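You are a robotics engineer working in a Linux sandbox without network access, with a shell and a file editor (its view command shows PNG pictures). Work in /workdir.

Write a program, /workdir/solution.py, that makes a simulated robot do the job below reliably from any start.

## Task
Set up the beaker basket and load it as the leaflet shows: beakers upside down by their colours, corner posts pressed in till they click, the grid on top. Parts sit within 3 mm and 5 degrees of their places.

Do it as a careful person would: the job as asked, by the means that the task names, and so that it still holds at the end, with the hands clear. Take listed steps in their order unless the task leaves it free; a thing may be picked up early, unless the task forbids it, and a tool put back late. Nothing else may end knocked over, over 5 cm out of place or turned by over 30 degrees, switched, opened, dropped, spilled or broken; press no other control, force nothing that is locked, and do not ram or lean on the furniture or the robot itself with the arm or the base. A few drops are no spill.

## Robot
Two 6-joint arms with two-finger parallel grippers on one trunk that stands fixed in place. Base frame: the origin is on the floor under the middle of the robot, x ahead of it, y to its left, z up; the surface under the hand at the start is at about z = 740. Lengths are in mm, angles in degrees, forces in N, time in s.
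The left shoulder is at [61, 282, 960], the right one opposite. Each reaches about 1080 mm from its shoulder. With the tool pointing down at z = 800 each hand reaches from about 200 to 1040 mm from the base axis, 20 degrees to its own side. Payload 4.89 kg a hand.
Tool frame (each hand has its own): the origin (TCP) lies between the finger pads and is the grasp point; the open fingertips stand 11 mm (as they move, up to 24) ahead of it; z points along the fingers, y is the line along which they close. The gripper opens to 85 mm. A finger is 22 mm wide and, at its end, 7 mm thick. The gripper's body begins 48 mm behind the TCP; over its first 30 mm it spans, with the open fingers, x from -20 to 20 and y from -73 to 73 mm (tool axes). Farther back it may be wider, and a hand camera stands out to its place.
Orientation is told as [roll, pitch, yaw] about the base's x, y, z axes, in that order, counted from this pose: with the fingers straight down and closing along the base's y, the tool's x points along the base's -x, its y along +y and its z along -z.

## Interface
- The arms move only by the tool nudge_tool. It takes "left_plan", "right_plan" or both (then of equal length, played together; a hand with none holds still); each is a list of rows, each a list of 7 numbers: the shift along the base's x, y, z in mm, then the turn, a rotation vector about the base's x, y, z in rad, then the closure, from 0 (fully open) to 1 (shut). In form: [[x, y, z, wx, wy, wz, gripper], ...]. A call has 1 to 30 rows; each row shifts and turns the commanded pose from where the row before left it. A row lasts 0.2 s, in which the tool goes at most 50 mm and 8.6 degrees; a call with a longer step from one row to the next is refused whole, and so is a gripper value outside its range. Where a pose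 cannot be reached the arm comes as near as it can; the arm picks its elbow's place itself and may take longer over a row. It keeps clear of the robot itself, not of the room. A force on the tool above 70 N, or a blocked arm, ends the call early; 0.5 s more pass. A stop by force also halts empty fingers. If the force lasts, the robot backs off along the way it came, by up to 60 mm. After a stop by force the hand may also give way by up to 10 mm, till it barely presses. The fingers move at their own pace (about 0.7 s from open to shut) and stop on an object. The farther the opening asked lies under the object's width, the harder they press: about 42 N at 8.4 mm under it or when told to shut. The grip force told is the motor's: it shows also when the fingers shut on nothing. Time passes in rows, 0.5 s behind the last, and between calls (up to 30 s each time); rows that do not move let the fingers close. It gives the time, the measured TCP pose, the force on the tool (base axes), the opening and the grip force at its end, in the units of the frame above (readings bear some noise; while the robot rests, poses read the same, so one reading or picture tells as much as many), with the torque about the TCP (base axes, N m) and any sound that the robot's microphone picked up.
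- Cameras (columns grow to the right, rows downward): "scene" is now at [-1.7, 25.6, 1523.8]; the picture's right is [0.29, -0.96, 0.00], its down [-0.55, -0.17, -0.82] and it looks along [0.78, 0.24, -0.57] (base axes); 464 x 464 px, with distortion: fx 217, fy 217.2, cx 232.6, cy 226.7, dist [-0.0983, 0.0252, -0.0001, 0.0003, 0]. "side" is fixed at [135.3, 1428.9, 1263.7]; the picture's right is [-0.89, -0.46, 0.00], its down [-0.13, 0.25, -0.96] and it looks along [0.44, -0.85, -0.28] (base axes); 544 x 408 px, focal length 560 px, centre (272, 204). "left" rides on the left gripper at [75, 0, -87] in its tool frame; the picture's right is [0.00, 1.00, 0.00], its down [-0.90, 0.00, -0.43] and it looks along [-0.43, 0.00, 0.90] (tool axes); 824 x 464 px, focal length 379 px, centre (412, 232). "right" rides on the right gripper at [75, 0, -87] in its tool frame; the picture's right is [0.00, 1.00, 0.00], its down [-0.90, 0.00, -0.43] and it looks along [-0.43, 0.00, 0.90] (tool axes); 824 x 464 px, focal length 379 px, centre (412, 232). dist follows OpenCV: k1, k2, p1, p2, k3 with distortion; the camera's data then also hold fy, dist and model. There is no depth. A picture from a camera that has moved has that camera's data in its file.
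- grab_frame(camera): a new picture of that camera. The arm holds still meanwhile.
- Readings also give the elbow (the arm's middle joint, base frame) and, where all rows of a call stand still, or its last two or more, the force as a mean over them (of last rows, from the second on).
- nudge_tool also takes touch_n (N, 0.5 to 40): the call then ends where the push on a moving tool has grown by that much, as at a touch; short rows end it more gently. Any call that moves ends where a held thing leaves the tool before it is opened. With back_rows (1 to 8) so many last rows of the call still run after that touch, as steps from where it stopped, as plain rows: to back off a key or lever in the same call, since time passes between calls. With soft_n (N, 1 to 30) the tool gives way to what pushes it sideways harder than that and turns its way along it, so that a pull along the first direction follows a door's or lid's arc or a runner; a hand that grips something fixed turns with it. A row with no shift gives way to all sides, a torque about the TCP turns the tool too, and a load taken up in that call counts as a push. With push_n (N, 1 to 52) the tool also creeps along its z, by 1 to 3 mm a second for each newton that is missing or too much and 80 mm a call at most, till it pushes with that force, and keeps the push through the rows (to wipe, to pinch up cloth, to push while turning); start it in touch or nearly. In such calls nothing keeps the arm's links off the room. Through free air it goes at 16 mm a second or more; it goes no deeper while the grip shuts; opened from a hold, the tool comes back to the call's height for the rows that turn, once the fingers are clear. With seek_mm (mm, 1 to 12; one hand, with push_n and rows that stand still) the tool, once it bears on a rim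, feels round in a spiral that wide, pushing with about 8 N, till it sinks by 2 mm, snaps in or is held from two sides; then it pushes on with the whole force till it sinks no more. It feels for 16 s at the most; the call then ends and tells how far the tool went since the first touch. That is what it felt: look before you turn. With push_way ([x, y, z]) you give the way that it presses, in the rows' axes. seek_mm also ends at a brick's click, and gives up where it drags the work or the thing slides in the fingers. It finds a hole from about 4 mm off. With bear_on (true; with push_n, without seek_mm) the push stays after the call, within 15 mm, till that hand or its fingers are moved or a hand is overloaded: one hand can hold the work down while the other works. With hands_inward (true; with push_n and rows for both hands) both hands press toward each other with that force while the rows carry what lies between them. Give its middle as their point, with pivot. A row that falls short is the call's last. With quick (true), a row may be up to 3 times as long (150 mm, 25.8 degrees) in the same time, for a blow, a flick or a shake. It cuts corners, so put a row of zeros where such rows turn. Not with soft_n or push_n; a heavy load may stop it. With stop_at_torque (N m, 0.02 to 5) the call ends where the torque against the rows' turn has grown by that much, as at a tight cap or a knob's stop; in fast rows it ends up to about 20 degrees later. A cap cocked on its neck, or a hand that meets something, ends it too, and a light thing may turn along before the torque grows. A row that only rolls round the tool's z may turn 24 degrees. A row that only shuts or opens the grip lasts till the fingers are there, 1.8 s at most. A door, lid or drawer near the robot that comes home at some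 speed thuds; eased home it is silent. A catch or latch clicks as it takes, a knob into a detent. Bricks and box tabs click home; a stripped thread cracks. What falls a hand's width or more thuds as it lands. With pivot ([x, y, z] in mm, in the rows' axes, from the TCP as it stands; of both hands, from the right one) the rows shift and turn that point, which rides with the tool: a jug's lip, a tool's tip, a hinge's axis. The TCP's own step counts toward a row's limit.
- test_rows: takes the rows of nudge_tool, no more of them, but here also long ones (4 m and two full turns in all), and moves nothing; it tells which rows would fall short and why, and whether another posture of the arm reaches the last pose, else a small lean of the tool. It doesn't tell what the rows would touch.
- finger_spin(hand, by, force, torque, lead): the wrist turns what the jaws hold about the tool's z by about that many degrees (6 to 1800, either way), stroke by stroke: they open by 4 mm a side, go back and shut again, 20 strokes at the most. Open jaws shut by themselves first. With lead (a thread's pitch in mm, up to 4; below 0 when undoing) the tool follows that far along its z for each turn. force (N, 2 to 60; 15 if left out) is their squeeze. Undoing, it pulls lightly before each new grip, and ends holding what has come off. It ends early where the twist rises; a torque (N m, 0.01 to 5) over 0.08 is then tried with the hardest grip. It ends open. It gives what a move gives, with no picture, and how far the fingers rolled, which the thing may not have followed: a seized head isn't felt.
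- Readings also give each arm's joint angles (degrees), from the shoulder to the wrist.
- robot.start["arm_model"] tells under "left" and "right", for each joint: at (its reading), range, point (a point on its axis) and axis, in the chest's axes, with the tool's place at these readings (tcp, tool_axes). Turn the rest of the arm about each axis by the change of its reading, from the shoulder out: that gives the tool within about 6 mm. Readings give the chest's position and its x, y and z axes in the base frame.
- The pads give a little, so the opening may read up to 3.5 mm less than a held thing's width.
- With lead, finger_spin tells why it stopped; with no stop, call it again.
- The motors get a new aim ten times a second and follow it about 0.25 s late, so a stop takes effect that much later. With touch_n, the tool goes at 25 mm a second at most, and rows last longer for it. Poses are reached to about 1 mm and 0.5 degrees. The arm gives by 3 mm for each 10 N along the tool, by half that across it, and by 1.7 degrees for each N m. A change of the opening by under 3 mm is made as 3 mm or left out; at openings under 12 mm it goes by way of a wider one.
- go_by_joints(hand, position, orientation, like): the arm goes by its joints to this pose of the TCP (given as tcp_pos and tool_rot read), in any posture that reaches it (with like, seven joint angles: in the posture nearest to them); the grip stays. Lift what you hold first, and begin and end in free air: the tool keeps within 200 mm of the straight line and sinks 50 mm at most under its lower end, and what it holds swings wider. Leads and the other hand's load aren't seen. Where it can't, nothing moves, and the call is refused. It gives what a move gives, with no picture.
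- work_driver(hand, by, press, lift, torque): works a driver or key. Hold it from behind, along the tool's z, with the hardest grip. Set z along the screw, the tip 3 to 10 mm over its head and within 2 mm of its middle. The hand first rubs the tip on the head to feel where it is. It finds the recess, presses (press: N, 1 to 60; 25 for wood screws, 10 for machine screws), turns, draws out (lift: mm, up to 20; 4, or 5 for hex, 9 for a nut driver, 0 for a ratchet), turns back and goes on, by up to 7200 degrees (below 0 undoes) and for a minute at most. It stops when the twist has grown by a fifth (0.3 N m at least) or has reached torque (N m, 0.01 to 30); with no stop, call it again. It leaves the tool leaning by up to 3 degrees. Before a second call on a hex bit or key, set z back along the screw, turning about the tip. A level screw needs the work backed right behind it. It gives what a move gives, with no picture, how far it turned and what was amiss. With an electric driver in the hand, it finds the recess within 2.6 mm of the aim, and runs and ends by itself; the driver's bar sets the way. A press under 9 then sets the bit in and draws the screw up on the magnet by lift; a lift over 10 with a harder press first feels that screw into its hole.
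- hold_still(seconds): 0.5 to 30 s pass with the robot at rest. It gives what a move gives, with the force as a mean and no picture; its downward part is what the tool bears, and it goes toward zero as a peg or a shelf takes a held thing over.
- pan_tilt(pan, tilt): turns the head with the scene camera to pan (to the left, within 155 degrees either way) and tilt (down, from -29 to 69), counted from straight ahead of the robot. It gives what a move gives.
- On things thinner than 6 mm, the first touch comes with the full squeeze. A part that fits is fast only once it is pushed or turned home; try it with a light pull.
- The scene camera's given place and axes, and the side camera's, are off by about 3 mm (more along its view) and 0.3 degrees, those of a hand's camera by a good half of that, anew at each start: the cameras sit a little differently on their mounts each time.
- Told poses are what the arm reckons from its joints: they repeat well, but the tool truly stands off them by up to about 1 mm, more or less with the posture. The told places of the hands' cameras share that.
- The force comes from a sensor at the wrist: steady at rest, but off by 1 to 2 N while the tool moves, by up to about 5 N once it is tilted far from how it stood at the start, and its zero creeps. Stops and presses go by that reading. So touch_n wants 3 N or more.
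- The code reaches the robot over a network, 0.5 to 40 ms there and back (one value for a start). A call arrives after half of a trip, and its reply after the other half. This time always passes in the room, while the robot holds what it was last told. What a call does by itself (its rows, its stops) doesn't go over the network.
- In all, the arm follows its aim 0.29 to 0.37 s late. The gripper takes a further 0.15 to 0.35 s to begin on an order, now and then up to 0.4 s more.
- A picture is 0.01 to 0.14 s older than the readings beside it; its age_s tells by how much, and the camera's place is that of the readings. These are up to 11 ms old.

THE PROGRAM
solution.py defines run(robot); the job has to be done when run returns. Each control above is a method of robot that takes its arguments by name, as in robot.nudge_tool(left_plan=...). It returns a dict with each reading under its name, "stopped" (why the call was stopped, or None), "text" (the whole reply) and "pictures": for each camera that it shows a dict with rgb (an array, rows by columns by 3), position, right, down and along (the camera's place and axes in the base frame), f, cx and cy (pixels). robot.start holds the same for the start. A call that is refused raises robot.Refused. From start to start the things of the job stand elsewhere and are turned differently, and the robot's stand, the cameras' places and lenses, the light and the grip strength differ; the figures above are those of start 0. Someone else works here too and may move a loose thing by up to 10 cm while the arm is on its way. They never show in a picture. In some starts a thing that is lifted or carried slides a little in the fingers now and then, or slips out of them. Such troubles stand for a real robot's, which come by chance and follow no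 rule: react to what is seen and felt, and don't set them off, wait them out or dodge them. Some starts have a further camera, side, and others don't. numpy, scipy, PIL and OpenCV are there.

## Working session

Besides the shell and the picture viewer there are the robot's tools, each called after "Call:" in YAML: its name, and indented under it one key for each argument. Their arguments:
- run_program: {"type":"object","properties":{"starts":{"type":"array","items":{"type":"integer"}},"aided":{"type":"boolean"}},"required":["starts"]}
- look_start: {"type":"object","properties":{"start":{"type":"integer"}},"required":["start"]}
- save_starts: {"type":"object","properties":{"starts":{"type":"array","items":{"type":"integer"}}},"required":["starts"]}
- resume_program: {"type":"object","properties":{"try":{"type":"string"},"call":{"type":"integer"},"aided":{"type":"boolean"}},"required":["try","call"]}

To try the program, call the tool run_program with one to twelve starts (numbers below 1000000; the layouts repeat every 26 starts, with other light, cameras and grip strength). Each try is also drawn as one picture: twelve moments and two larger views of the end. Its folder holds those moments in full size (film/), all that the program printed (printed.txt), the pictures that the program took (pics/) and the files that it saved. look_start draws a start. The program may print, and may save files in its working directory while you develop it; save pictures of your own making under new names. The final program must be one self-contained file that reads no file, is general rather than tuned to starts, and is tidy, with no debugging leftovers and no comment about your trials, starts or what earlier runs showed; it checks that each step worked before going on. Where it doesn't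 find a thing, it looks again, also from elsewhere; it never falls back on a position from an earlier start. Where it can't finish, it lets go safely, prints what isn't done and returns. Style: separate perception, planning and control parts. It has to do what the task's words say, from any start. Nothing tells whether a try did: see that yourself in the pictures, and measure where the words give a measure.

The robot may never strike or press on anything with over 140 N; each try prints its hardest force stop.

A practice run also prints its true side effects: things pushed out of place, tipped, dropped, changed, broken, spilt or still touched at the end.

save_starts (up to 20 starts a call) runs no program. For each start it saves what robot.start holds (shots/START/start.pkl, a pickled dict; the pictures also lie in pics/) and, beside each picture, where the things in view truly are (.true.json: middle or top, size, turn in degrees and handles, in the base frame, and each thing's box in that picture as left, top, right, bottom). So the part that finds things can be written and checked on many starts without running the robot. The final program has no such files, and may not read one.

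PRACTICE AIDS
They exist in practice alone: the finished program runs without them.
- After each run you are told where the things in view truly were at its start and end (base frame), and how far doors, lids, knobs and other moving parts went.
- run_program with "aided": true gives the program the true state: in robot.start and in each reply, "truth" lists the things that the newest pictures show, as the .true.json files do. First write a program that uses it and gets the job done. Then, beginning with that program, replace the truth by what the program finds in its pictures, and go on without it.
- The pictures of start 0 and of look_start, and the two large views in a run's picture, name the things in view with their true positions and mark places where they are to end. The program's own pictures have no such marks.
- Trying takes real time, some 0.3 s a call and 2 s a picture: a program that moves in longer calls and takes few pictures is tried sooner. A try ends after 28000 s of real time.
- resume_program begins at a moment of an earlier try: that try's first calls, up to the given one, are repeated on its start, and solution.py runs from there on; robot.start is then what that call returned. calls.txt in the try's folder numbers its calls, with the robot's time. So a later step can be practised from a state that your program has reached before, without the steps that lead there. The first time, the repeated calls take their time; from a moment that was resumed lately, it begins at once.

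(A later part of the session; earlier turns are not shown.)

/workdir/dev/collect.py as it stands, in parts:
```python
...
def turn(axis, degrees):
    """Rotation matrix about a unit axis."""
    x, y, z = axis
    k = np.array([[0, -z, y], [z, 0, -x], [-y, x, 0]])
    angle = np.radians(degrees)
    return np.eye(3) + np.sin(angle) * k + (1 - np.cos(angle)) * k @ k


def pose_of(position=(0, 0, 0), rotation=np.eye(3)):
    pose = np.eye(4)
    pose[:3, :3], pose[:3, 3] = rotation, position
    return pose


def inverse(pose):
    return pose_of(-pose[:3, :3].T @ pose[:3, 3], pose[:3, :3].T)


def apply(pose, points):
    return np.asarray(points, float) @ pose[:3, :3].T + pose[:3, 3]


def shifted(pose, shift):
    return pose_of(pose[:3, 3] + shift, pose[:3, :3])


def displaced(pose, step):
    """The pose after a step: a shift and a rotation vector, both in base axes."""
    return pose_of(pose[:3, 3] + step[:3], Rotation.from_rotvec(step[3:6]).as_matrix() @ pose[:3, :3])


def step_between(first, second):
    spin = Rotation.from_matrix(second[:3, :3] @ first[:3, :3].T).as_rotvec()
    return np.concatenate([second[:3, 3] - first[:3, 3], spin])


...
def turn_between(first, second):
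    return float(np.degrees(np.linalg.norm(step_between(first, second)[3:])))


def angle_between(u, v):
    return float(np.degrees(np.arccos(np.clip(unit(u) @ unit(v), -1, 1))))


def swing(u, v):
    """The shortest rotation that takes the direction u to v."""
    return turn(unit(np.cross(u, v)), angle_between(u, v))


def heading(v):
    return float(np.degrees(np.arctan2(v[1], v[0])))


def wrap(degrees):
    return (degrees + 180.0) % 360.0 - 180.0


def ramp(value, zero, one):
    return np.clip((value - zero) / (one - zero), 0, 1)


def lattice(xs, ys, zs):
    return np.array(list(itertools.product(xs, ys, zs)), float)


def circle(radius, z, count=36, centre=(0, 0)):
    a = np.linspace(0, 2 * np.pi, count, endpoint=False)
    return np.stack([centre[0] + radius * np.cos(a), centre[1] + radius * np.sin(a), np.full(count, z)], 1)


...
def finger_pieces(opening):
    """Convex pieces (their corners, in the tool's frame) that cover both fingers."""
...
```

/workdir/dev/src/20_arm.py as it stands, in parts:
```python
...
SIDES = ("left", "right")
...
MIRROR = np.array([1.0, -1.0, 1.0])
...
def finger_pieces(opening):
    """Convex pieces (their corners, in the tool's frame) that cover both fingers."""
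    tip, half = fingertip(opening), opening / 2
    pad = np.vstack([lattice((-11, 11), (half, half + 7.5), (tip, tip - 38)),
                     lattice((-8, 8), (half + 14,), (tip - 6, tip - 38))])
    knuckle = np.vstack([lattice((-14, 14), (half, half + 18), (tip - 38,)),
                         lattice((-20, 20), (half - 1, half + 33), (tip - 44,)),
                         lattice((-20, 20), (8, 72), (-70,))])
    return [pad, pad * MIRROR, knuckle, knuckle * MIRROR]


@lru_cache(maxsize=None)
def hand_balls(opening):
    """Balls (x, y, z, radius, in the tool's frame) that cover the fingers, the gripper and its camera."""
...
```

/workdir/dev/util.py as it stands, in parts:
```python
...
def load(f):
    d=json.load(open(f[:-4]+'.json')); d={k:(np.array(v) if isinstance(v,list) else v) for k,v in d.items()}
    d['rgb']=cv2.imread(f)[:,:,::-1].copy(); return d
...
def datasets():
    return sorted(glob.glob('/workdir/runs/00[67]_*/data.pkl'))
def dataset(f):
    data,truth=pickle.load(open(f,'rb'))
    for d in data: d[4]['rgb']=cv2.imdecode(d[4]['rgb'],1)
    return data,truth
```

View /tmp/m.png

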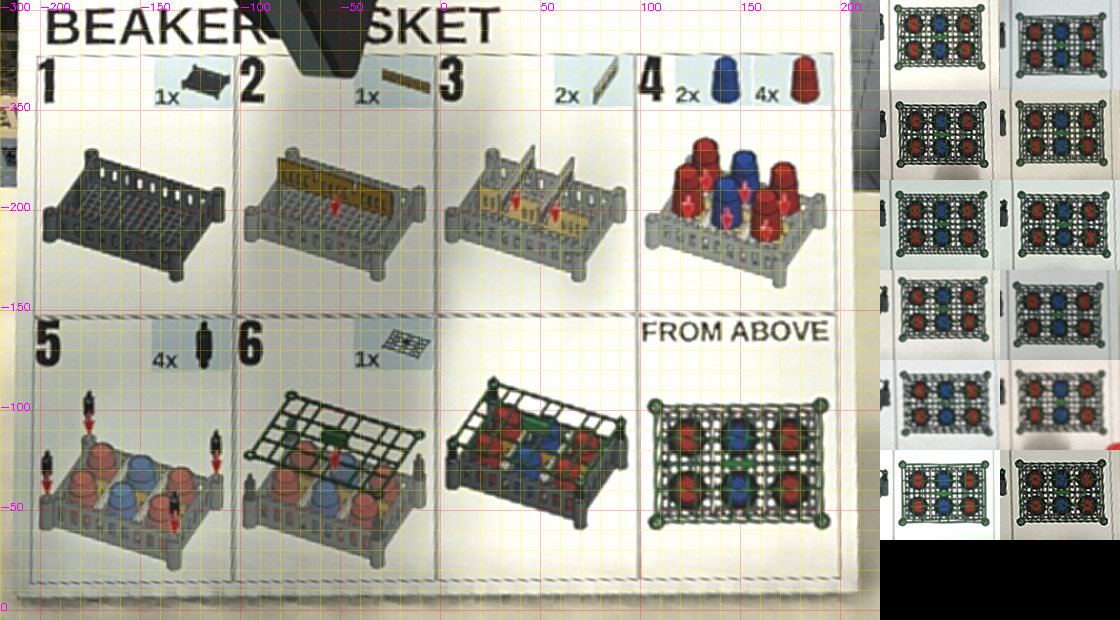

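```bash
cd /workdir; cat > dev/src/10_parts.py <<'E'
# ======================================================================================
# The parts' shapes
# ======================================================================================

TABLE_Z = 740.0
BOARD_HEIGHT = 8.0
RIM, FLOOR = 64.0, 6.0                              # heights in the basket
SOCKETS = [(x, y) for x in (-123.0, 123.0) for y in (-85.0, 85.0)]
CELLS = [(x, y) for x in (-76.0, 0.0, 76.0) for y in (-38.0, 38.0)]
CROSS_SLOTS = (-38.0, 38.0)
DIVIDER_HEIGHT = 56.0
BEAKER_HEIGHT = 85.0
POST_END, POST_FOOT, POST_SHOULDER = 34.0, -18.0, 17.0    # along the post, from its middle
LEAFLET_SLOPE = 62.0


def box(xs, ys, zs):
    """A solid given by its extents."""
    return "box", np.array([xs[0], ys[0], zs[0]], float), np.array([xs[1], ys[1], zs[1]], float)


def cone(zs, radii, centre=(0, 0)):
    """An upright solid of revolution given by the heights and radii of its two ends."""
    return "cone", np.array([*centre, zs[0], radii[0]], float), np.array([*centre, zs[1], radii[1]], float)


def solid_corners(solid):
    form, low, high = solid
    if form == "box":
        return lattice(*zip(low, high))
    return np.vstack([circle(end[3], end[2], centre=end[:2]) for end in (low, high)])


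def solid_distance(solid, points):
    form, low, high = solid
    if form == "box":
        beyond = np.maximum(low - points, points - high)
    else:
        radius = np.interp(points[:, 2], (low[2], high[2]), (low[3], high[3]))
        beyond = np.stack([np.hypot(*(points[:, :2] - low[:2]).T) - radius,
                           np.maximum(low[2] - points[:, 2], points[:, 2] - high[2])], 1)
    return np.linalg.norm(np.maximum(beyond, 0), axis=1) + np.minimum(beyond.max(1), 0)


def rod(start, end, radius):
    """Corners of a round bar."""
    ring = circle(radius, 0, 12) @ swing(Z, np.subtract(end, start)).T
    return np.vstack([ring + start, ring + end])


def border(half_x, half_y, z, spacing=20.0):
    """Points along a rectangle."""
    xs = np.linspace(-half_x, half_x, int(2 * half_x / spacing) + 1)
    ys = np.linspace(-half_y, half_y, int(2 * half_y / spacing) + 1)[1:-1]
    return np.vstack([lattice(xs, (-half_y, half_y), (z,)), lattice((-half_x, half_x), ys, (z,))])


@dataclass(eq=False)
class Kind:
    """What is known beforehand about one sort of thing, in its own frame."""
    name: str
    form: str
    colour: str
    solids: list                 # what it occupies
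    filled: np.ndarray           # points that show its colour ...
    empty: np.ndarray            # ... and points nearby that do not
    rests: list                  # ways to rest on a level top: (rotation, height of the origin, yaws)
    middle: tuple = (0, 0, 0)
    pieces: list = None          # convex pieces that make up its outline
    edges: tuple = None          # sharp edges of its top face: points and outward normals

    def __post_init__(self):
        self.pieces = self.pieces or [solid_corners(solid) for solid in self.solids]
        self.radius = float(np.linalg.norm(np.vstack(self.pieces) - self.middle, axis=1).max())
        self.round = self.form in ("beaker", "post")


def make_basket():
    solids = [box((-117, 117), (-79, 79), (0, FLOOR)),
              box((-117, 117), (74, 79), (0, RIM)), box((-117, 117), (-79, -74), (0, RIM)),
              box((112, 117), (-79, 79), (0, RIM)), box((-117, -112), (-79, 79), (0, RIM))]
    tubes = [cone((0, RIM), (12, 12), socket) for socket in SOCKETS]
    pieces = [solid_corners(solid) for solid in tubes + [box((-117, 117), (-79, 79), (0, RIM))]]
    points, normals = [], []
    for sign, (inset, facing) in itertools.product((-1, 1), ((0, 1), (5, -1))):
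        for line, normal in ((lattice(np.linspace(-105, 105, 43), (sign * (79 - inset),), (RIM,)), Y),
                             (lattice((sign * (117 - inset),), np.linspace(-67, 67, 28), (RIM,)), X)):
            points.append(line)
            normals.append(np.tile(normal * sign * facing, (len(line), 1)))
    for socket in SOCKETS:
        outward = circle(1, 0, 36)
        free = outward[outward[:, :2] @ np.sign(socket) > -0.9]
        points += [free * 12 + (*socket, RIM), outward * 7 + (*socket, RIM)]
        normals += [free, -outward]
    filled = [border(114, 76, z) for z in (10, RIM - 4)]
    filled += [circle(7, z, 5, socket) for socket in SOCKETS for z in (10, RIM - 4)]
    empty = np.vstack([border(125, 87, z) for z in (10, RIM - 4)])
    empty = empty[(np.abs(empty[:, 0]) < 100) | (np.abs(empty[:, 1]) < 62)]
    return Kind("basket", "basket", "grey", solids + tubes, np.vstack(filled), empty,
                [(np.eye(3), 0.0, range(0, 180, 4))], (0, 0, RIM - 15), pieces,
                (np.vstack(points), np.vstack(normals)))


def make_divider(name, colour, length):
    half = length / 2
    along = np.linspace(5 - half, half - 5, 14)
    filled = lattice(along, (0,), (7, 38, 45, 52))
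    empty = np.vstack([lattice(along, (0,), (-5, 62)), lattice(along, (-7, 7), (54,)),
                       lattice((-half - 9, -half - 4, half + 4, half + 9), (0,), (7, 22, 38, 52))])
    rests = [(np.eye(3), 0.0, range(0, 180, 3)), (turn(X, 90), 2.0, range(0, 360, 6))]
    return Kind(name, "divider", colour, [box((-half, half), (-2, 2), (0, DIVIDER_HEIGHT))], filled, empty,
                rests, (0, 0, DIVIDER_HEIGHT / 2))


def make_beaker(colour):
    solids = [cone((0, 57.5), (29, 24.7)), cone((57.5, BEAKER_HEIGHT - 0.5), (23.2, 21.2))]
    filled = np.vstack([circle(r, z, 10) for r, z in ((24, 6), (22, 30), (19, 55), (17, 79), (8, 79))])
    empty = np.vstack([circle(r, z, 12) for r, z in ((36, 6), (32, 55), (28, 79), (16, 95))])
    rests = [(np.eye(3), 0.0, (0,)), (turn(Y, 94.3), 29.0, range(0, 360, 20)),
             (turn(Y, 180), BEAKER_HEIGHT, (0,))]
    return Kind(colour + " beaker", "beaker", colour, solids, filled, empty, rests, (0, 0, BEAKER_HEIGHT / 2))


def make_post():
    solids = [cone((-POST_END, -32.5), (3.4, 4.75)), cone((-32.5, POST_FOOT), (4.75, 4.75)),
              cone((POST_FOOT, POST_SHOULDER), (9, 9)),
              cone((POST_SHOULDER, 30), (3.75, 3.75)), cone((30, POST_END), (3.75, 1.3))]
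    filled = np.vstack([circle(5, z, 4) for z in (-13, -4, 4, 13)]
                       + [lattice((0,), (0,), (-30, -26, -22, 22, 26, 30))])
    empty = np.vstack([circle(r, z, 8) for r, z in ((14, -10), (14, 10), (10, -28), (10, 28), (2, -41), (2, 41))])
    rests = [(turn(Y, 90), 9.0, range(0, 180, 12)), (np.eye(3), POST_END + 3, (0,))]
    return Kind("corner post", "post", "black", solids, filled, empty, rests)


def make_grid():
    across, along = (-89.5, -63.5, -13, 13, 63.5, 89.5), (-38.0, 0.0, 38.0)
    handle = box((-24, 24), (-6, 6), (5, 27))
    pieces = [rod((-112, y, 2.5), (112, y, 2.5), 2.5) for y in (-85, 85)]
    pieces += [rod((x, -74, 2.5), (x, 74, 2.5), 2.5) for x in (-123, 123)]
    pieces += [rod((x, -83, 2.5), (x, 83, 2.5), 1.9) for x in across]
    pieces += [rod((-121, y, 2.5), (121, y, 2.5), 1.9) for y in along]
    pieces += [solid_corners(solid) for solid in [handle] + [cone((0, 5), (10.5, 10.5), s) for s in SOCKETS]]
    gaps_x, gaps_y = (-106, -76.5, -38, 38, 76.5, 106), (-62, -19, 19, 62)
    filled = np.vstack([lattice(across + (-123, 123), gaps_y, (3,)), lattice(gaps_x, along + (-85, 85), (3,))]
                       + [circle(8, 3, 4, socket) for socket in SOCKETS])
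    empty = np.vstack([lattice(gaps_x, gaps_y, (3,)), border(140, 102, 3, 30)])
    return Kind("hold-down grid", "grid", "green", [box((-133, 133), (-95, 95), (0, 5)), handle], filled, empty,
                [(np.eye(3), 10.0, range(0, 180, 3))], (0, 0, 10), pieces)


def make_board(name, fittings):
    plate = box((-140, 140), (-165, 165), (0, BOARD_HEIGHT))
    return Kind(name, "board", "teal", [plate] + fittings, border(132, 157, BOARD_HEIGHT),
                border(150, 175, BOARD_HEIGHT), [(np.eye(3), 0.0, range(0, 180, 3))], (0, 0, BOARD_HEIGHT),
                [solid_corners(plate)])


def divider_clips(half_span, y):
    return [box((x - 6, x + 6), (y - 9, y + 9), (BOARD_HEIGHT, 24)) for x in (-half_span, half_span)]


def make_leaflet():
    """Its frame lies in the sheet: x to the reader's right, y up the sheet."""
    drawings = [(-151, 190), (-50, 195), (150, 195), (-151, 48), (-50, 55), (50, 70), (150, 66)]
    filled = np.vstack([lattice((u - 26, u - 9, u + 9, u + 26), (v - 11, v + 9), (0,)) for u, v in drawings]
                       + [lattice((-194, -93, 7, 107), (257,), (0,)), lattice((-194, -93), (124,), (0,))])
    empty = np.vstack([lattice(np.linspace(-190, 190, 16), (150, 234), (0,)),
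                       lattice(np.linspace(10, 190, 10), (20, 114), (0,))])
    return Kind("leaflet", "leaflet", "ink", [box((-212, 212), (-2, 299), (-150, 3))], filled, empty,
                [(turn(X, LEAFLET_SLOPE), 0.0, range(-135, -44, 3))], (0, 140, 0))


BASKET, POST, GRID, LEAFLET = make_basket(), make_post(), make_grid(), make_leaflet()
LONG_DIVIDER = make_divider("long divider", "yellow", 222.0)
SHORT_DIVIDER = make_divider("short divider", "white", 146.0)
BEAKERS = {colour: make_beaker(colour) for colour in ("red", "blue")}
POST_HOLDERS = [(x, -68.0) for x in (-105.0, -35.0, 35.0, 105.0)]
BEAKER_BOARD = make_board("beaker board", divider_clips(58, -135)
                          + [cone((BOARD_HEIGHT, 25), (10, 10), holder) for holder in POST_HOLDERS])
GRID_BOARD = make_board("grid board", divider_clips(58, -135) + divider_clips(81, -75)
                        + [box((x - 5, x + 5), (-25, 157), (BOARD_HEIGHT, 17)) for x in (-102, 102)])
PLAN_VIEW_MIDDLE, PLAN_VIEW_SCALE = np.array([150.7, 66.0, 0.0]), 0.336     # the leaflet's view from above


@dataclass(eq=False)
class Thing:
    kind: Kind
    pose: np.ndarray
    quality: float = 0.0
    views: list = field(default_factory=list)       # recent close views that show it at this pose
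    placed: bool = False

    @property
    def middle(self):
        return apply(self.pose, self.kind.middle)

    def distance_to(self, points):
        local = apply(inverse(self.pose), points)
        return np.min([solid_distance(solid, local) for solid in self.kind.solids], axis=0)


def mismatch(kind, first, second):
    """How far apart two poses of a part are: mm at its middle, and degrees."""
    apart = float(np.linalg.norm(apply(first, kind.middle) - apply(second, kind.middle)))
    if kind.round:
        return apart, angle_between(first[:3, 2], second[:3, 2])
    return apart, min(turn_between(first, second @ pose_of(rotation=turn(Z, yaw))) for yaw in (0, 180))


E
cat > dev/src/30_perception.py <<'E'
# ======================================================================================
# Perception
# ======================================================================================

WORK_AREA = ((500.0, 1200.0), (-520.0, 860.0))
TABLE_CHROMA = np.array([0.03, -0.13])              # log(red / green), log(blue / green) in neutral light
STANDING_COLOURS = ("red", "blue", "yellow")        # of things that may hide others


class Camera:
    """What has been learnt about a hand's camera: its mounting error and its colour cast."""

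    def __init__(self):
        self.correction = np.eye(4)
        self.cast = np.zeros(2)


class View:
    """One picture of a hand's camera."""

    def __init__(self, picture, camera, tool, opening, foreground=()):
        self.rgb = np.asarray(picture["rgb"])
        self.told = pose_of(picture["position"], Rotation.from_matrix(
            np.array([picture[key] for key in ("right", "down", "along")]).T).as_matrix())
        self.focal = float(picture["f"])
        self.centre = np.array([picture["cx"], picture["cy"]]) - 0.5
        self.camera, self.tool = camera, tool
        self.maps = {}
        covered = self.silhouette(finger_pieces(opening), tool)
        for ball in foreground:
            pixel, depth = self.project(ball[:3])
            if depth > ball[3]:
                cv2.circle(covered, tuple(int(v) for v in pixel), int(1.2 * self.focal * ball[3] / depth), 1, -1)
        self.clear = 1 - cv2.dilate(covered, np.ones((9, 9), np.uint8))

    @property
    def pose(self):
        return self.told @ self.camera.correction

    def project(self, points, pose=None):
        """Pixels and depths of points in the base frame."""
        local = apply(inverse(self.pose if pose is None else pose), points)
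        depth = local[..., 2]
        return local[..., :2] / np.maximum(depth, 1.0)[..., None] * self.focal + self.centre, depth

    def silhouette(self, pieces, pose):
        mask = np.zeros(self.rgb.shape[:2], np.uint8)
        for piece in pieces:
            pixels, depth = self.project(apply(pose, piece))
            if depth.min() > 10:
                cv2.fillConvexPoly(mask, cv2.convexHull(np.round(pixels * 8).astype(np.int32)), 1, shift=3)
        return mask

    def chroma(self):
        smooth = cv2.GaussianBlur(self.rgb.astype(np.float32), (0, 0), 0.8)
        red, green, blue = cv2.split(np.log(smooth + 8))
        cast = self.camera.cast
        return red - green - float(cast[0]), blue - green - float(cast[1]), smooth.max(2)

    def shows(self, colour):
        """For each pixel, how well it fits the colour (0 to 1)."""
        if colour not in self.maps:
            self.maps[colour] = np.round(255 * colour_score(colour, *self.chroma())).astype(np.uint8)
        return self.maps[colour].astype(np.float32) / 255

    def open_to(self, colour):
        """Where a thing of that colour would be seen, if it were there."""
        hiding = [self.shows(other) for other in STANDING_COLOURS if other != colour and colour != "ink"]
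        return self.clear * (1 - np.max(hiding, axis=0)) if hiding else self.clear.astype(np.float32)


def colour_score(colour, redness, blueness, level):
    if colour == "red":
        return ramp(redness, 0.2, 0.42) * ramp(blueness - 0.1 * redness, -0.55, -0.4)
    if colour == "blue":
        return ramp(blueness, 0.18, 0.32)
    if colour == "yellow":
        return ramp(blueness, -0.33, -0.55) * ramp(redness, -0.2, -0.08) * ramp(redness, 0.6, 0.4)
    if colour == "green":
        return ramp(blueness, -0.13, -0.26) * ramp(redness, -0.15, -0.3)
    if colour == "teal":
        return ramp(redness, -0.2, -0.35) * ramp(np.abs(blueness - 0.02), 0.22, 0.14)
    if colour == "ink":
        darkest = level * np.exp(-np.abs(redness) - np.abs(blueness))
        paper = cv2.morphologyEx(darkest, cv2.MORPH_CLOSE, np.ones((75, 75), np.uint8))
        return ramp(darkest / (paper + 1), 0.75, 0.55) * ramp(paper, 60, 90)
    neutral = ramp(redness, -0.32, -0.2) * ramp(redness, 0.28, 0.15) * ramp(np.abs(blueness), 0.3, 0.2)
    coolness = blueness - redness
    if colour == "grey":
        return neutral * ramp(coolness, -0.06, 0.03) * ramp(level, 240, 215)
    if colour == "black":
        return neutral * ramp(level, 105, 70) * ramp(coolness, -0.18, -0.09)
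    return neutral * ramp(coolness, -0.13, -0.09) * ramp(level - 900 * np.maximum(coolness - 0.02, 0), 70, 110)


def sample(image, pixels):
    """Bilinear look-up at a 2-D array of pixel positions; zero outside the picture."""
    return cv2.remap(image, pixels.astype(np.float32), None, cv2.INTER_LINEAR)


def balance_colours(camera, views):
    """Takes the camera's colour cast from the table top, the commonest pale colour in the work area."""
    points = lattice(np.arange(590, 940, 6), np.arange(-400, 700, 6), (TABLE_Z,))
    found = []
    for view in views:
        pixels = view.project(points)[0][None]
        redness, blueness, level = (sample(plane, pixels)[0] for plane in view.chroma())
        pale = (np.abs(redness) < 0.22) & (blueness > -0.36) & (blueness < 0.08) & (level > 120) & (level < 248)
        found.append(np.c_[redness, blueness][pale])
    found = np.vstack(found)
    if len(found) > 100:
        warmth = found[:, 0] - found[:, 1]
        warm = found[np.abs(warmth - np.percentile(warmth, 75)) < 0.04]
        camera.cast = camera.cast + np.median(warm, axis=0) - TABLE_CHROMA
        for view in views:
            view.maps.clear()


# ---- Coarse search: slide the part's colour pattern through the space that the views carve out ----

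def scan(kind, views, area, rests, supports, count, cell=3.0):
    """The best rough poses of a kind of thing within an area, as (score, pose)."""
    margin = int((kind.radius + 25) / cell)
    xs, ys = (np.arange(low - margin * cell, high + margin * cell, cell) for low, high in area)
    plane = np.stack(np.meshgrid(xs, ys, [0.0], indexing="ij"), -1)[:, :, 0]
    images = []
    for view in views:
        known = view.open_to(kind.colour)
        images.append(cv2.GaussianBlur(np.dstack([view.shows(kind.colour) * known, known]), (0, 0), 1.3))

    @lru_cache(maxsize=None)
    def layer(index):
        total = sum(sample(image, view.project(plane + Z * index * cell)[0]) for view, image in zip(views, images))
        return (total[..., 0] / (total[..., 1] + 0.15)) ** (1 if kind.form in ("grid", "leaflet") else 2)

    shape = (len(xs) - 2 * margin, len(ys) - 2 * margin)
    best, choice, options = np.zeros(shape, np.float32), np.zeros(shape, int), []
    for (rest, height, yaws), support in itertools.product(rests, supports):
        for yaw in yaws:
            rotation = turn(Z, yaw) @ rest
            centred = pose_of(Z * (support + height) - (rotation @ kind.middle) * (1, 1, 0), rotation)
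            score = np.zeros(shape, np.float32)
            for points, weight in ((kind.filled, 1.0), (kind.empty, -0.8)):
                for i, j, k in np.round(apply(centred, points) / cell).astype(int) + (margin, margin, 0):
                    score += layer(k)[i:i + shape[0], j:j + shape[1]] * np.float32(weight / len(points))
            choice[score > best] = len(options)
            best = np.maximum(best, score)
            options.append(centred)
    peaks = np.argwhere((best == cv2.dilate(best, np.ones((9, 9), np.uint8))) & (best > 0.14))
    peaks = sorted(peaks, key=lambda at: -best[tuple(at)])[:count]
    return [(float(best[i, j]), shifted(options[choice[i, j]], (xs[i + margin], ys[j + margin], 0)))
            for i, j in peaks]


# ---- Fine fit: pull the part's outline onto the edges in the pictures ----

def outline(kind, pose, view, spacing=3.0):
    """Points on the part's outline in a view (in its own frame) and their outward normals in the picture."""
    rims, fences = [], []
    for piece in kind.pieces:
        pixels, depth = view.project(apply(pose, piece))
        if depth.min() < 25:
            continue
        ring = cv2.convexHull(pixels.astype(np.float32), returnPoints=False)[:, 0]
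        following = np.roll(ring, -1)
        sides = pixels[following] - pixels[ring]
        lengths = np.linalg.norm(sides, axis=1) + 1e-9
        normals = sides[:, ::-1] * (1, -1) / lengths[:, None]
        ends = np.cumsum(lengths)
        stations = np.arange(0, ends[-1], max(spacing, ends[-1] / 400))
        side = np.searchsorted(ends, stations)
        share = 1 - (ends[side] - stations) / lengths[side]
        near, far = depth[ring[side]], depth[following[side]]
        share = (share * near / (share * near + (1 - share) * far))[:, None]
        rims.append((piece[ring[side]] * (1 - share) + piece[following[side]] * share, normals[side],
                     np.full(len(side), len(fences))))
        fences.append((normals, np.sum(normals * pixels[ring], axis=1)))
    if not rims:
        return np.zeros((0, 3)), np.zeros((0, 2))
    points, normals, owner = (np.concatenate(column) for column in zip(*rims))
    beside = view.project(apply(pose, points))[0] + normals
    outside = np.ones(len(points), bool)
    for index, (fence, offsets) in enumerate(fences):
        outside &= (owner == index) | ((beside @ fence.T - offsets).max(1) > 0.5)
    return points[outside], normals[outside]


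def top_edges(kind, pose, view):
    """Like outline, for the sharp edges of the part's top face."""
    points, outward = kind.edges
    pixels, depth = view.project(apply(pose, points))
    along = view.project(apply(pose, points + np.cross(Z, outward) * 0.1))[0] - pixels
    normals = along[:, ::-1] * (1, -1) / (np.linalg.norm(along, axis=1, keepdims=True) + 1e-9)
    normals *= np.sign(np.sum(normals * (view.project(apply(pose, points + outward))[0] - pixels), 1))[:, None]
    return points[depth > 25], normals[depth > 25]


@dataclass
class EdgeMatch:
    view: View
    points: np.ndarray           # on the part, in its frame
    normals: np.ndarray
    targets: np.ndarray          # the edge pixels found for them
    expected: int                # how many points should have found an edge

    def errors(self, pose, camera_pose=None):
        pixels = self.view.project(apply(pose, self.points), camera_pose)[0]
        return np.sum((pixels - self.targets) * self.normals, axis=1)


def match_edges(kind, pose, view, reach, sharp=False, hidden=None):
    """Looks for the part's edges up to reach pixels to either side of where the pose puts them."""
    points, normals = top_edges(kind, pose, view) if sharp else outline(kind, pose, view)
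    pixels = view.project(apply(pose, points))[0]
    seen = np.all((pixels > 3) & (pixels < np.array(view.rgb.shape[1::-1]) - 4), axis=1)
    known = view.open_to(kind.colour) if hidden is None else view.open_to(kind.colour) * (1 - hidden)
    if seen.any():
        seen[seen] = ((sample(known, (pixels - 3 * normals)[seen][None])[0] > 0.5)
                      & (sample(view.clear, (pixels + 2 * normals)[seen][None])[0] > 0))
    points, normals, pixels = points[seen], normals[seen], pixels[seen]
    if not len(points):
        return EdgeMatch(view, points, normals, pixels, 0)
    stations = np.arange(-np.ceil(reach) - 3, np.ceil(reach) + 3.1, 0.5)
    probes = pixels[:, None] + normals[:, None] * stations[None, :, None]
    rgb, colour = sample(view.rgb.astype(np.float32), probes), sample(view.shows(kind.colour), probes)
    slope = np.linalg.norm(rgb[:, 6:-4] - rgb[:, 4:-6], axis=2)
    before, peak, after = slope[:, :-2], slope[:, 1:-1], slope[:, 2:]
    inner, outer = (colour[:, 1:-11] + colour[:, 3:-9]) / 2, (colour[:, 9:-3] + colour[:, 11:-1]) / 2
    contrast = inner if sharp else inner - outer
    stations = stations[6:-6]
    merit = contrast * np.sqrt(peak) * np.exp(-(stations / reach) ** 2)
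    merit *= (peak >= before) & (peak >= after) & (peak > 5) & (contrast > 0.3)
    rows, best = np.arange(len(points)), merit.argmax(1)
    found = merit[rows, best] > 0
    bulge = np.maximum((2 * peak - before - after)[rows, best], 1e-6)
    offsets = stations[best] + np.clip(0.25 * (after - before)[rows, best] / bulge, -0.25, 0.25)
    blends = np.minimum(inner, outer)[:, len(stations) // 2] > 0.6
    expected = len(points) if sharp else int(len(points) - 0.6 * np.sum(blends & ~found))
    return EdgeMatch(view, points[found], normals[found], (pixels + normals * offsets[:, None])[found], expected)


def fit(kind, pose, views, slack, reaches=(6.0, 4.0, 2.5, 1.5), sharp=False, hidden=None, axes=np.eye(3)):
    """Refines a pose; returns it with the share of the outline that lies on edges.

    slack is how far the given pose may be off, as three shifts (mm) and three turns (degrees) in the
    given axes; reaches are the search widths (mm) of the successive rounds.
    """
    basis = np.kron(np.eye(2), axes) * np.concatenate([slack[:3], np.radians(slack[3:])])
    about_middle = pose @ pose_of(kind.middle)

    def posed(state):
        return displaced(about_middle, basis @ state) @ pose_of(np.negative(kind.middle))

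    def pixels_per_mm(view):
        return view.focal / max(float(view.project(about_middle[:3, 3])[1]), 80.0)

    state, matches = np.zeros(6), []
    for reach in reaches:
        widths = [max(2.0, reach * pixels_per_mm(view)) for view in views]
        matches = [match_edges(kind, posed(state), view, width, sharp, hidden) for view, width in zip(views, widths)]
        scale = np.concatenate([np.full(len(m.points), width / 3.5) for m, width in zip(matches, widths)])
        if len(scale) < 8:
            return pose, 0.0
        for _ in range(3):
            trials = [posed(state + nudge) for nudge in np.vstack([np.zeros(6), 1e-3 * np.eye(6)])]
            errors = np.array([np.concatenate([m.errors(trial) for m in matches]) for trial in trials])
            slopes = (errors[1:] - errors[0]) / 1e-3
            weighted = slopes * 0.5 / (1 + (errors[0] / scale) ** 2) ** 2
            state -= np.linalg.solve(weighted @ slopes.T + np.eye(6), weighted @ errors[0] + state)
    pose = posed(state)
    hits = sum(np.sum(np.abs(m.errors(pose)) < max(1.3, 0.8 * pixels_per_mm(m.view))) for m in matches)
    return pose, float(hits / max(sum(m.expected for m in matches), 25))


def colour_share(kind, pose, views):
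    """How much of the part's visible silhouette has the part's colour."""
    shown = area = 0.0
    for view in views:
        inside = view.silhouette(kind.pieces, pose) * view.open_to(kind.colour)
        shown, area = shown + np.sum(inside * view.shows(kind.colour)), area + np.sum(inside)
    return float(shown / max(area, 60.0))


E
cat > dev/off.py <<'E'
import sys,glob,time; sys.path.insert(0,'/workdir/dev')
from util import datasets,dataset
for f in sorted(glob.glob('/workdir/dev/src/[0-6]*.py')): exec(compile(open(f).read(),f,'exec'))
np.set_printoptions(precision=2,suppress=True,linewidth=200)
def views_of(f):
    data,T=dataset(f); cams={s:Camera() for s in SIDES}; V=[]
    for tag,s,tool,w,p in data:
        v=View(p,cams[s],tool,w); v.tag=tag; v.side=s; V.append(v)
    for s in SIDES: balance_colours(cams[s],[v for v in V if v.side==s and v.tag=='survey'])
    return V,cams,T
def overlay(v,things,k=1,crop=None,sharp=False):
    im=cv2.resize(v.rgb[:,:,::-1],None,fx=k,fy=k,interpolation=cv2.INTER_CUBIC)
    for kind,pose in things:
        pts=(top_edges(kind,pose,v) if sharp else outline(kind,pose,v))[0]
        if kind.form=='leaflet': pts=kind.filled
        for p in v.project(apply(pose,pts))[0]:
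            if abs(p).max()<3000: cv2.circle(im,tuple(np.round((p+.5)*k-.5).astype(int).tolist()),0 if kind.form!='leaflet' else 2,(255,0,255))
    return im
E
cat > /tmp/t.py <<'E'
exec(open('/workdir/dev/off.py').read())
cols=dict(red=(0,0,255),blue=(255,0,0),yellow=(0,255,255),green=(0,255,0),teal=(128,128,0),grey=(110,110,110),black=(145,0,145),white=(255,255,255))
rows=[]
for f in [datasets()[i] for i in (1,3,9,10)]:
    V,cams,T=views_of(f); print([c.cast for c in cams.values()])
    r=[]
    for v in (V[1],V[4],V[16]):
        im=sum(v.shows(c)[...,None]*np.array(k) for c,k in cols.items())*(0.3+0.7*v.clear[...,None])
        r.append(cv2.resize(np.clip(im,0,255).astype(np.uint8),None,fx=.6,fy=.6,interpolation=cv2.INTER_AREA))
    rows.append(np.hstack(r))
cv2.imwrite('/tmp/m.png',np.vstack(rows))
E
python3 /tmp/t.py
```

```text
[array([-0.04,  0.03]), array([-0.05,  0.04])]
[array([ 0.01, -0.02]), array([ 0.01, -0.02])]
[array([0.02, 0.01]), array([ 0.02, -0.  ])]
[array([-0.05,  0.  ]), array([-0.05,  0.04])]
```

View /tmp/m.png

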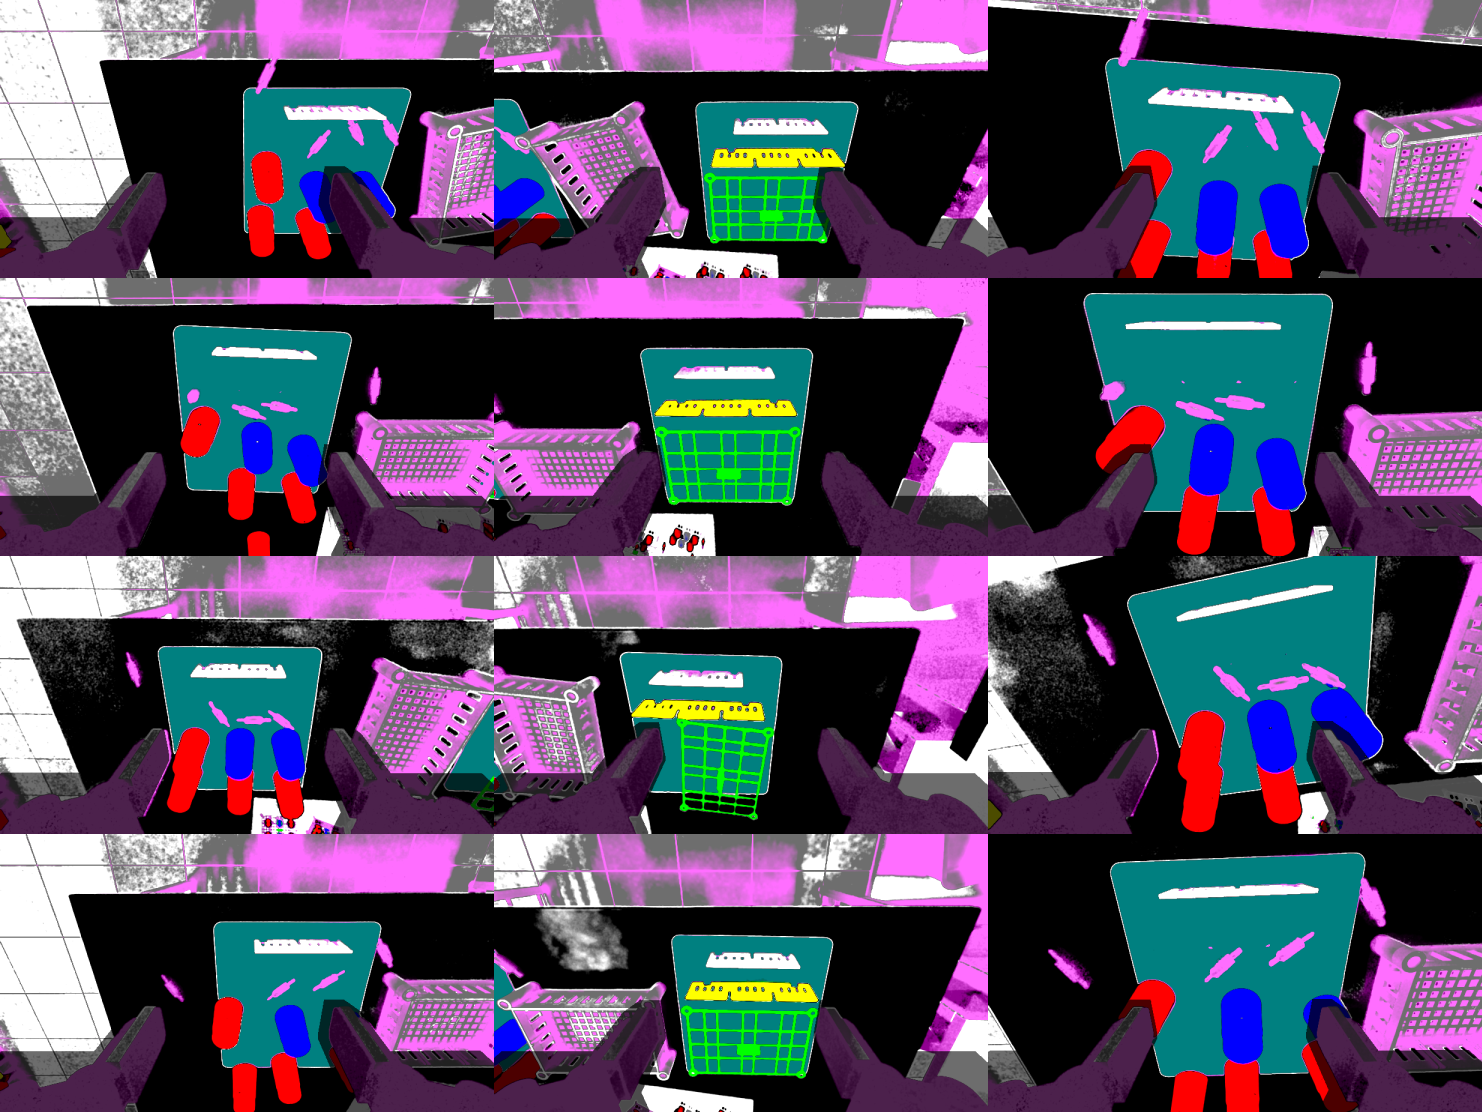

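```bash
cd /workdir; python3 - <<'E'
import re
p='dev/src/20_arm.py'; s=open(p).read()
a=s.index("    knuckle = np.vstack"); b=s.index("@lru_cache")
s=s[:a]+'''    knuckle = np.vstack([lattice((-14, 14), (half, half + 18), (tip - 38,)),
                         lattice((-20, 20), (half - 1, half + 16), (tip - 44,)),
                         lattice((-20, 20), (6, 22), (-80,))])
    lever = np.vstack([lattice((-8, 8), (half, half + 33), (tip - 42,)), lattice((-8, 8), (8, 72), (-70,))])
    return [piece * flip for piece in (pad, knuckle, lever) for flip in (1, MIRROR)]


'''+s[b:]
open(p,'w').write(s)
E
cat > dev/src/35_find.py <<'E'
# ---- Finding things ----

LOOSE = np.array([8, 8, 6, 8, 8, 8.0])
LEVEL = np.array([8, 8, 0.7, 0.2, 0.2, 5.0])
MIN_QUALITY = 0.42


def examine(kind, pose, views, reaches=(9.0, 6.0, 4.0, 3.0, 2.0, 1.5)):
    """Fits a thing of that kind near the pose and rates how well the views bear it out."""
    if kind.form in ("basket", "board"):
        pose, support = fit(kind, pose, views, LEVEL, reaches)
    else:
        pose, support = fit(kind, pose, views, LOOSE, reaches)
    if kind.edges is not None:
        pose, support = fit(kind, pose, views, LEVEL, (2.2, 1.6, 1.2), sharp=True)
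    return Thing(kind, pose, support * colour_share(kind, pose, views), list(views))


def overlap(first, second):
    """Whether two things would have to lie in the same place."""
    return bool(np.mean(first.distance_to(apply(second.pose, second.kind.filled)) < 1.5) > 0.3)


def detect(kind, views, area, count, known=(), rests=None, supports=(TABLE_Z + 5,), least=MIN_QUALITY):
    """Up to count things of a kind within an area, the surest first; none where a known thing is."""
    found = []
    for _, rough in scan(kind, views, area, rests or kind.rests, supports, 2 * count + 3):
        guesses = [rough]
        if kind.form == "post":
            guesses.append(rough @ pose_of(rotation=turn(X, 180)))
        found += [examine(kind, guess, views) for guess in guesses]
    things = []
    for thing in sorted(found, key=lambda thing: -thing.quality):
        if thing.quality >= least and not any(overlap(other, thing) for other in [*known, *things]):
            things.append(thing)
    return things[:count]


def area_around(point, reach):
    return (point[0] - reach, point[0] + reach), (point[1] - reach, point[1] + reach)


def calibrate(camera, views, basket_pose, basket_known):
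    """Finds the camera's mounting error from views of the basket; returns the basket's pose, or None."""
    corners = np.array([(*socket, RIM) for socket in SOCKETS] + [(0, 0, RIM)])
    sightings = []
    for view in views:
        pose = fit(BASKET, basket_pose, [view], np.array([8, 8, 4, 0.5, 0.5, 3]), (8.0, 5.0, 3.0, 2.0))[0]
        pose, support = fit(BASKET, pose, [view], np.array([3, 3, 3, 0.5, 0.5, 1]), (2.2, 1.6, 1.2), sharp=True)
        if support > 0.5:
            sightings.append((view, view.project(apply(pose, corners))[0]))
    if len(sightings) < (1 if basket_known else 3):
        return None
    basket_slack = np.array([0.3, 0.3, 0.3, 1e-3, 1e-3, 1e-3] if basket_known else [10, 10, 0.5, 1e-3, 1e-3, 0.1])
    camera_slack = np.array([2.5, 2.5, 2.5, 0.005, 0.005, 0.005])

    def unpack(state):
        return displaced(np.eye(4), state[:6] * camera_slack), displaced(basket_pose, state[6:] * basket_slack)

    def errors(state):
        correction, pose = unpack(state)
        return np.concatenate([(view.project(apply(pose, corners), view.told @ correction)[0] - pixels).ravel()
                               for view, pixels in sightings] + [state * 0.8])

    solution = least_squares(errors, np.zeros(12), loss="soft_l1")
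    if np.sqrt(np.mean(solution.fun[:-12] ** 2)) > 1.2:
        return None
    camera.correction, pose = unpack(solution.x)
    return pose


def find_leaflet(views):
    found = scan(LEAFLET, views, ((900.0, 1300.0), WORK_AREA[1]), LEAFLET.rests, (TABLE_Z,), 1)
    return Thing(LEAFLET, found[0][1], found[0][0]) if found and found[0][0] > 0.4 else None


def read_leaflet(leaflet, view):
    """The colour that the leaflet's view from above gives to each cell, or None if it is unclear."""
    spot = np.vstack([circle(radius, 0, 8) for radius in (2, 4.5)])
    spots = np.array([PLAN_VIEW_MIDDLE + np.array([*cell, 0]) * PLAN_VIEW_SCALE + spot for cell in CELLS])
    tint = (view.shows("red") - view.shows("blue")) * view.clear
    readings = [sample(tint, view.project(apply(leaflet.pose, spots + shift))[0]).mean(1)
                for shift in lattice(range(-10, 11, 2), range(-10, 11, 2), (0,))]
    clearest = max(readings, key=lambda reading: np.abs(reading).min())
    if np.abs(clearest).min() < 0.12:
        return None
    return ["red" if value > 0 else "blue" for value in clearest]


E
cat > dev/t_det.py <<'E'
exec(open('/workdir/dev/off.py').read())
def err(th,T,name):
    c=th.middle if th.kind.form not in('basket','grid') else apply(th.pose,(0,0,32 if th.kind.form=='basket' else 13.5))
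    t=min([t for t in T if name in t['name'] and (name!='beaker basket' or t['name']==name)],key=lambda t:np.linalg.norm(t['centre']-c))
    if th.kind.form=='post': a=wrap(heading(th.pose[:3,2])-t['yaw']-90)
    elif th.kind.round: a=0
    else: a=wrap(2*(heading(th.pose[:3,0])-t['yaw']))/2
    return '(%.1f %.1f %.1f y%.1f t%.0f q%.2f)'%(*(c-t['centre']),a,angle_between(th.pose[:3,2],Z)-t['tilt'],th.quality)
if __name__=='__main__':
  for f in datasets():
    V,cams,T=views_of(f); S=[v for v in V if v.tag=='survey']; t0=time.time()
    sel=lambda tag,s=None:[v for v in V if v.tag==tag and s in(None,v.side)]
    b=detect(BASKET,sel('survey','left'),WORK_AREA,1,supports=(TABLE_Z,),least=0.1)[0]
    p=calibrate(cams['left'],sel('cal','left'),b.pose,False)
    calibrate(cams['right'],sel('cal','right'),p,True)
    print(f[-16:-9],err(b,T,'beaker basket'),err(examine(BASKET,p,sel('cal','left')),T,'beaker basket'),*[(inverse(v.tool)@v.pose)[:3,3] for v in (V[2],V[0])],np.degrees(step_between(np.eye(4),cams['left'].correction)[3:]),'%.1fs'%(time.time()-t0))
    import pickle; pickle.dump(({s:cams[s].correction for s in SIDES},p),open(f[:-8]+'cal.pkl','wb'))
E
python3 dev/t_det.py
```

```text
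_start0 (2.9 3.3 4.8 y0.1 t0 q0.92) (0.5 0.3 1.5 y-0.1 t0 q0.86) [ 75.3   -0.89 -86.33] [ 74.9   -0.03 -85.73] [ 0.29 -0.15  0.12] 3.2s
_start1 (-3.8 1.7 0.0 y-0.1 t0 q0.91) (-0.9 -0.8 0.0 y-0.0 t0 q0.84) [ 73.61  -0.14 -86.33] [ 72.62  -1.16 -84.63] [-0.22 -0.11 -0.08] 3.1s
start28 (-2.1 0.2 0.3 y-0.5 t0 q0.91) (-0.2 0.8 -0.1 y-0.5 t0 q0.85) [ 73.77   0.69 -88.75] [ 73.35   1.33 -83.48] [-0.02 -0.03 -0.05] 3.3s
start29 (-1.0 1.5 1.1 y-0.2 t0 q0.92) (-0.6 0.7 0.2 y-0.3 t0 q0.87) [ 74.18   0.14 -86.48] [ 73.68   0.66 -86.72] [ 0.05 -0.03  0.  ] 3.2s
start33 (0.2 1.1 1.7 y0.1 t0 q0.75) (0.0 0.3 0.3 y0.1 t0 q0.87) [ 74.54  -0.1  -85.72] [ 75.2   -1.05 -85.9 ] [0.   0.02 0.1 ] 3.2s
start34 (-1.0 -1.1 1.7 y0.1 t0 q0.92) (0.3 -0.6 1.2 y0.1 t0 q0.85) [ 73.47  -0.12 -87.6 ] [ 72.42   0.37 -87.35] [-0.02 -0.02  0.01] 3.1s
start35 (3.0 -0.1 -2.5 y-0.1 t0 q0.92) (-0.5 -1.0 -2.1 y-0.2 t0 q0.86) [ 77.9    0.35 -88.24] [ 74.93   0.82 -87.55] [ 0.05 -0.02  0.16] 3.1s
start36 (-0.4 3.1 -0.2 y-0.3 t0 q0.87) (0.2 0.8 -0.3 y-0.4 t0 q0.84) [ 75.27  -1.19 -87.89] [ 76.53   1.62 -89.47] [-0.1  -0.09  0.01] 3.1s
start37 (0.2 -2.0 -1.0 y-0.5 t0 q0.89) (-0.5 -0.2 -0.7 y-0.4 t0 q0.85) [ 75.84   0.38 -88.15] [ 76.82   0.07 -91.45] [ 0.    0.23 -0.05] 3.1s
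start40 (1.4 0.2 -3.1 y-0.0 t0 q0.90) (0.4 0.1 -1.9 y-0.0 t0 q0.84) [ 76.76   0.74 -88.5 ] [ 77.43  -0.4  -88.23] [-0.11  0.01  0.07] 3.2s
start42 (-0.6 -1.8 -0.4 y0.0 t0 q0.92) (-0.7 0.4 -0.5 y0.1 t0 q0.85) [ 75.17   2.1  -87.79] [ 71.21   1.67 -84.09] [0.01 0.14 0.02] 3.2s
start47 (-0.6 2.1 0.5 y0.5 t0 q0.90) (-0.6 0.8 0.2 y0.3 t0 q0.84) [ 74.87   1.21 -87.96] [ 74.67   0.35 -85.97] [ 0.01 -0.07  0.12] 3.1s
```

```bash
cd /workdir; cat > /tmp/t.py <<'E'
exec(open('/workdir/dev/off.py').read())
import pickle
for f in datasets():
    V,cams,T=views_of(f); cal,bp=pickle.load(open(f[:-8]+'cal.pkl','rb')); cams['left'].correction=cal['left']
    M=[]
    for v in V:
        if v.tag=='cal' and v.side=='left':
            p,s=fit(BASKET,bp,[v],np.array([3,3,3,.5,.5,1]),(2.2,1.6,1.2),sharp=True)
            m=match_edges(BASKET,p,v,2,True); k=np.abs(m.errors(p))<1
            M.append(EdgeMatch(v,m.points[k],m.normals[k],m.targets[k],0))
    for full in (0,1):
        def res(x):
            C=displaced(np.eye(4),x[:6]*[2.5,2.5,2.5,.005,.005,.005]); B=displaced(bp,x[6:12]*[10,10,5,1e-3,1e-3,.1]); out=[]
            for i,m in enumerate(M):
                Bi=displaced(B,x[17+6*i:23+6*i]*[.3,.3,.3,5e-4,5e-4,5e-4])
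                px=m.view.project(apply(Bi,m.points),m.view.told@C)[0]; n=(px-m.view.centre)/m.view.focal
                px=m.view.centre+x[13:15]*3*full+n*m.view.focal*(1+.02*x[12])*(1+full*.02*x[15]*(n**2).sum(1,keepdims=True))
                out.append(((px-m.targets)*m.normals).sum(1)+x[16]*.3)
            return np.concatenate(out+[x*.7])
        r=least_squares(res,np.zeros(17+6*len(M))); x=r.x
        v=M[0].view
        print(f[-11:-9],full,'rms %.3f'%r.fun[:-len(x)].std(),'f%% %.2f'%(2*x[12]),'c',x[13:15]*3,'k1 %.4f'%(.02*x[15]),'grow %.2f'%(.3*x[16]),'z %.1f'%(bp[2,3]+5*x[8]),(inverse(v.tool)@v.told@displaced(np.eye(4),x[:6]*[2.5,2.5,2.5,.005,.005,.005]))[:3,3],'nuis %.2f'%(.3*x[17:].reshape(-1,6)[:,:3].std()))
E
python3 /tmp/t.py
```

```text
t0 0 rms 0.296 f% 0.20 c [0. 0.] k1 -0.0000 grow -0.03 z 740.0 [ 75.57  -1.51 -84.95] nuis 0.14
t0 1 rms 0.296 f% 0.39 c [0.23 0.67] k1 -0.0004 grow -0.03 z 739.9 [ 75.78  -1.4  -85.36] nuis 0.14
t1 0 rms 0.322 f% 0.05 c [-0. -0.] k1 -0.0000 grow 0.02 z 740.4 [ 74.07  -0.42 -86.72] nuis 0.12
t1 1 rms 0.321 f% -0.02 c [-0.12 -0.35] k1 0.0020 grow 0.01 z 740.4 [ 73.98  -0.44 -86.66] nuis 0.12
28 0 rms 0.266 f% 0.24 c [-0. -0.] k1 -0.0000 grow -0.09 z 739.3 [ 74.65   0.66 -88.23] nuis 0.14
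28 1 rms 0.266 f% 0.23 c [0.2  0.04] k1 -0.0005 grow -0.09 z 739.3 [ 74.63   0.75 -88.19] nuis 0.15
29 0 rms 0.292 f% 0.23 c [0. 0.] k1 0.0000 grow -0.04 z 739.3 [ 74.93   0.39 -86.08] nuis 0.11
29 1 rms 0.291 f% 0.16 c [ 0.26 -0.02] k1 -0.0018 grow -0.04 z 739.3 [ 74.82   0.53 -85.84] nuis 0.11
33 0 rms 0.252 f% 0.14 c [0. 0.] k1 0.0000 grow -0.08 z 739.3 [ 75.37   0.3  -84.88] nuis 0.12
33 1 rms 0.252 f% -0.02 c [ 0.06 -0.52] k1 -0.0002 grow -0.08 z 739.4 [ 75.16   0.33 -84.48] nuis 0.12
34 0 rms 0.266 f% 0.21 c [-0. -0.] k1 0.0000 grow -0.07 z 740.2 [ 74.18  -0.44 -86.63] nuis 0.13
34 1 rms 0.266 f% 0.42 c [0.11 0.7 ] k1 0.0004 grow -0.07 z 740.1 [ 74.43  -0.39 -87.15] nuis 0.13
35 0 rms 0.295 f% 0.14 c [ 0. -0.] k1 0.0000 grow 0.01 z 738.3 [ 78.26   1.34 -88.57] nuis 0.19
35 1 rms 0.295 f% 0.20 c [-0.03  0.16] k1 0.0002 grow 0.01 z 738.3 [ 78.33   1.32 -88.71] nuis 0.19
36 0 rms 0.299 f% 0.08 c [-0.  0.] k1 -0.0000 grow 0.03 z 739.5 [ 75.14  -1.74 -87.32] nuis 0.11
36 1 rms 0.299 f% 0.03 c [-0.04 -0.11] k1 -0.0005 grow 0.03 z 739.5 [ 75.06  -1.75 -87.17] nuis 0.11
37 0 rms 0.321 f% 0.10 c [-0. -0.] k1 0.0000 grow 0.01 z 739.6 [ 75.8    0.62 -88.47] nuis 0.16
37 1 rms 0.320 f% -0.24 c [-0.25 -1.02] k1 0.0014 grow 0.01 z 739.7 [ 75.4    0.52 -87.73] nuis 0.17
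40 0 rms 0.321 f% 0.06 c [-0.  0.] k1 -0.0000 grow 0.04 z 739.1 [ 76.49   0.32 -89.75] nuis 0.11
40 1 rms 0.320 f% 0.02 c [-0.27 -0.11] k1 0.0005 grow 0.04 z 739.1 [ 76.45   0.21 -89.67] nuis 0.12
42 0 rms 0.283 f% 0.11 c [ 0. -0.] k1 -0.0000 grow -0.04 z 739.3 [ 75.48   1.71 -87.29] nuis 0.21
42 1 rms 0.282 f% 0.41 c [-0.11  0.86] k1 0.0009 grow -0.04 z 739.1 [ 75.87   1.66 -88.04] nuis 0.21
47 0 rms 0.263 f% 0.08 c [-0. -0.] k1 -0.0000 grow -0.11 z 740.0 [ 75.08   1.4  -87.87] nuis 0.22
47 1 rms 0.262 f% 0.18 c [0.13 0.37] k1 -0.0005 grow -0.11 z 739.9 [ 75.19   1.47 -88.08] nuis 0.22
```

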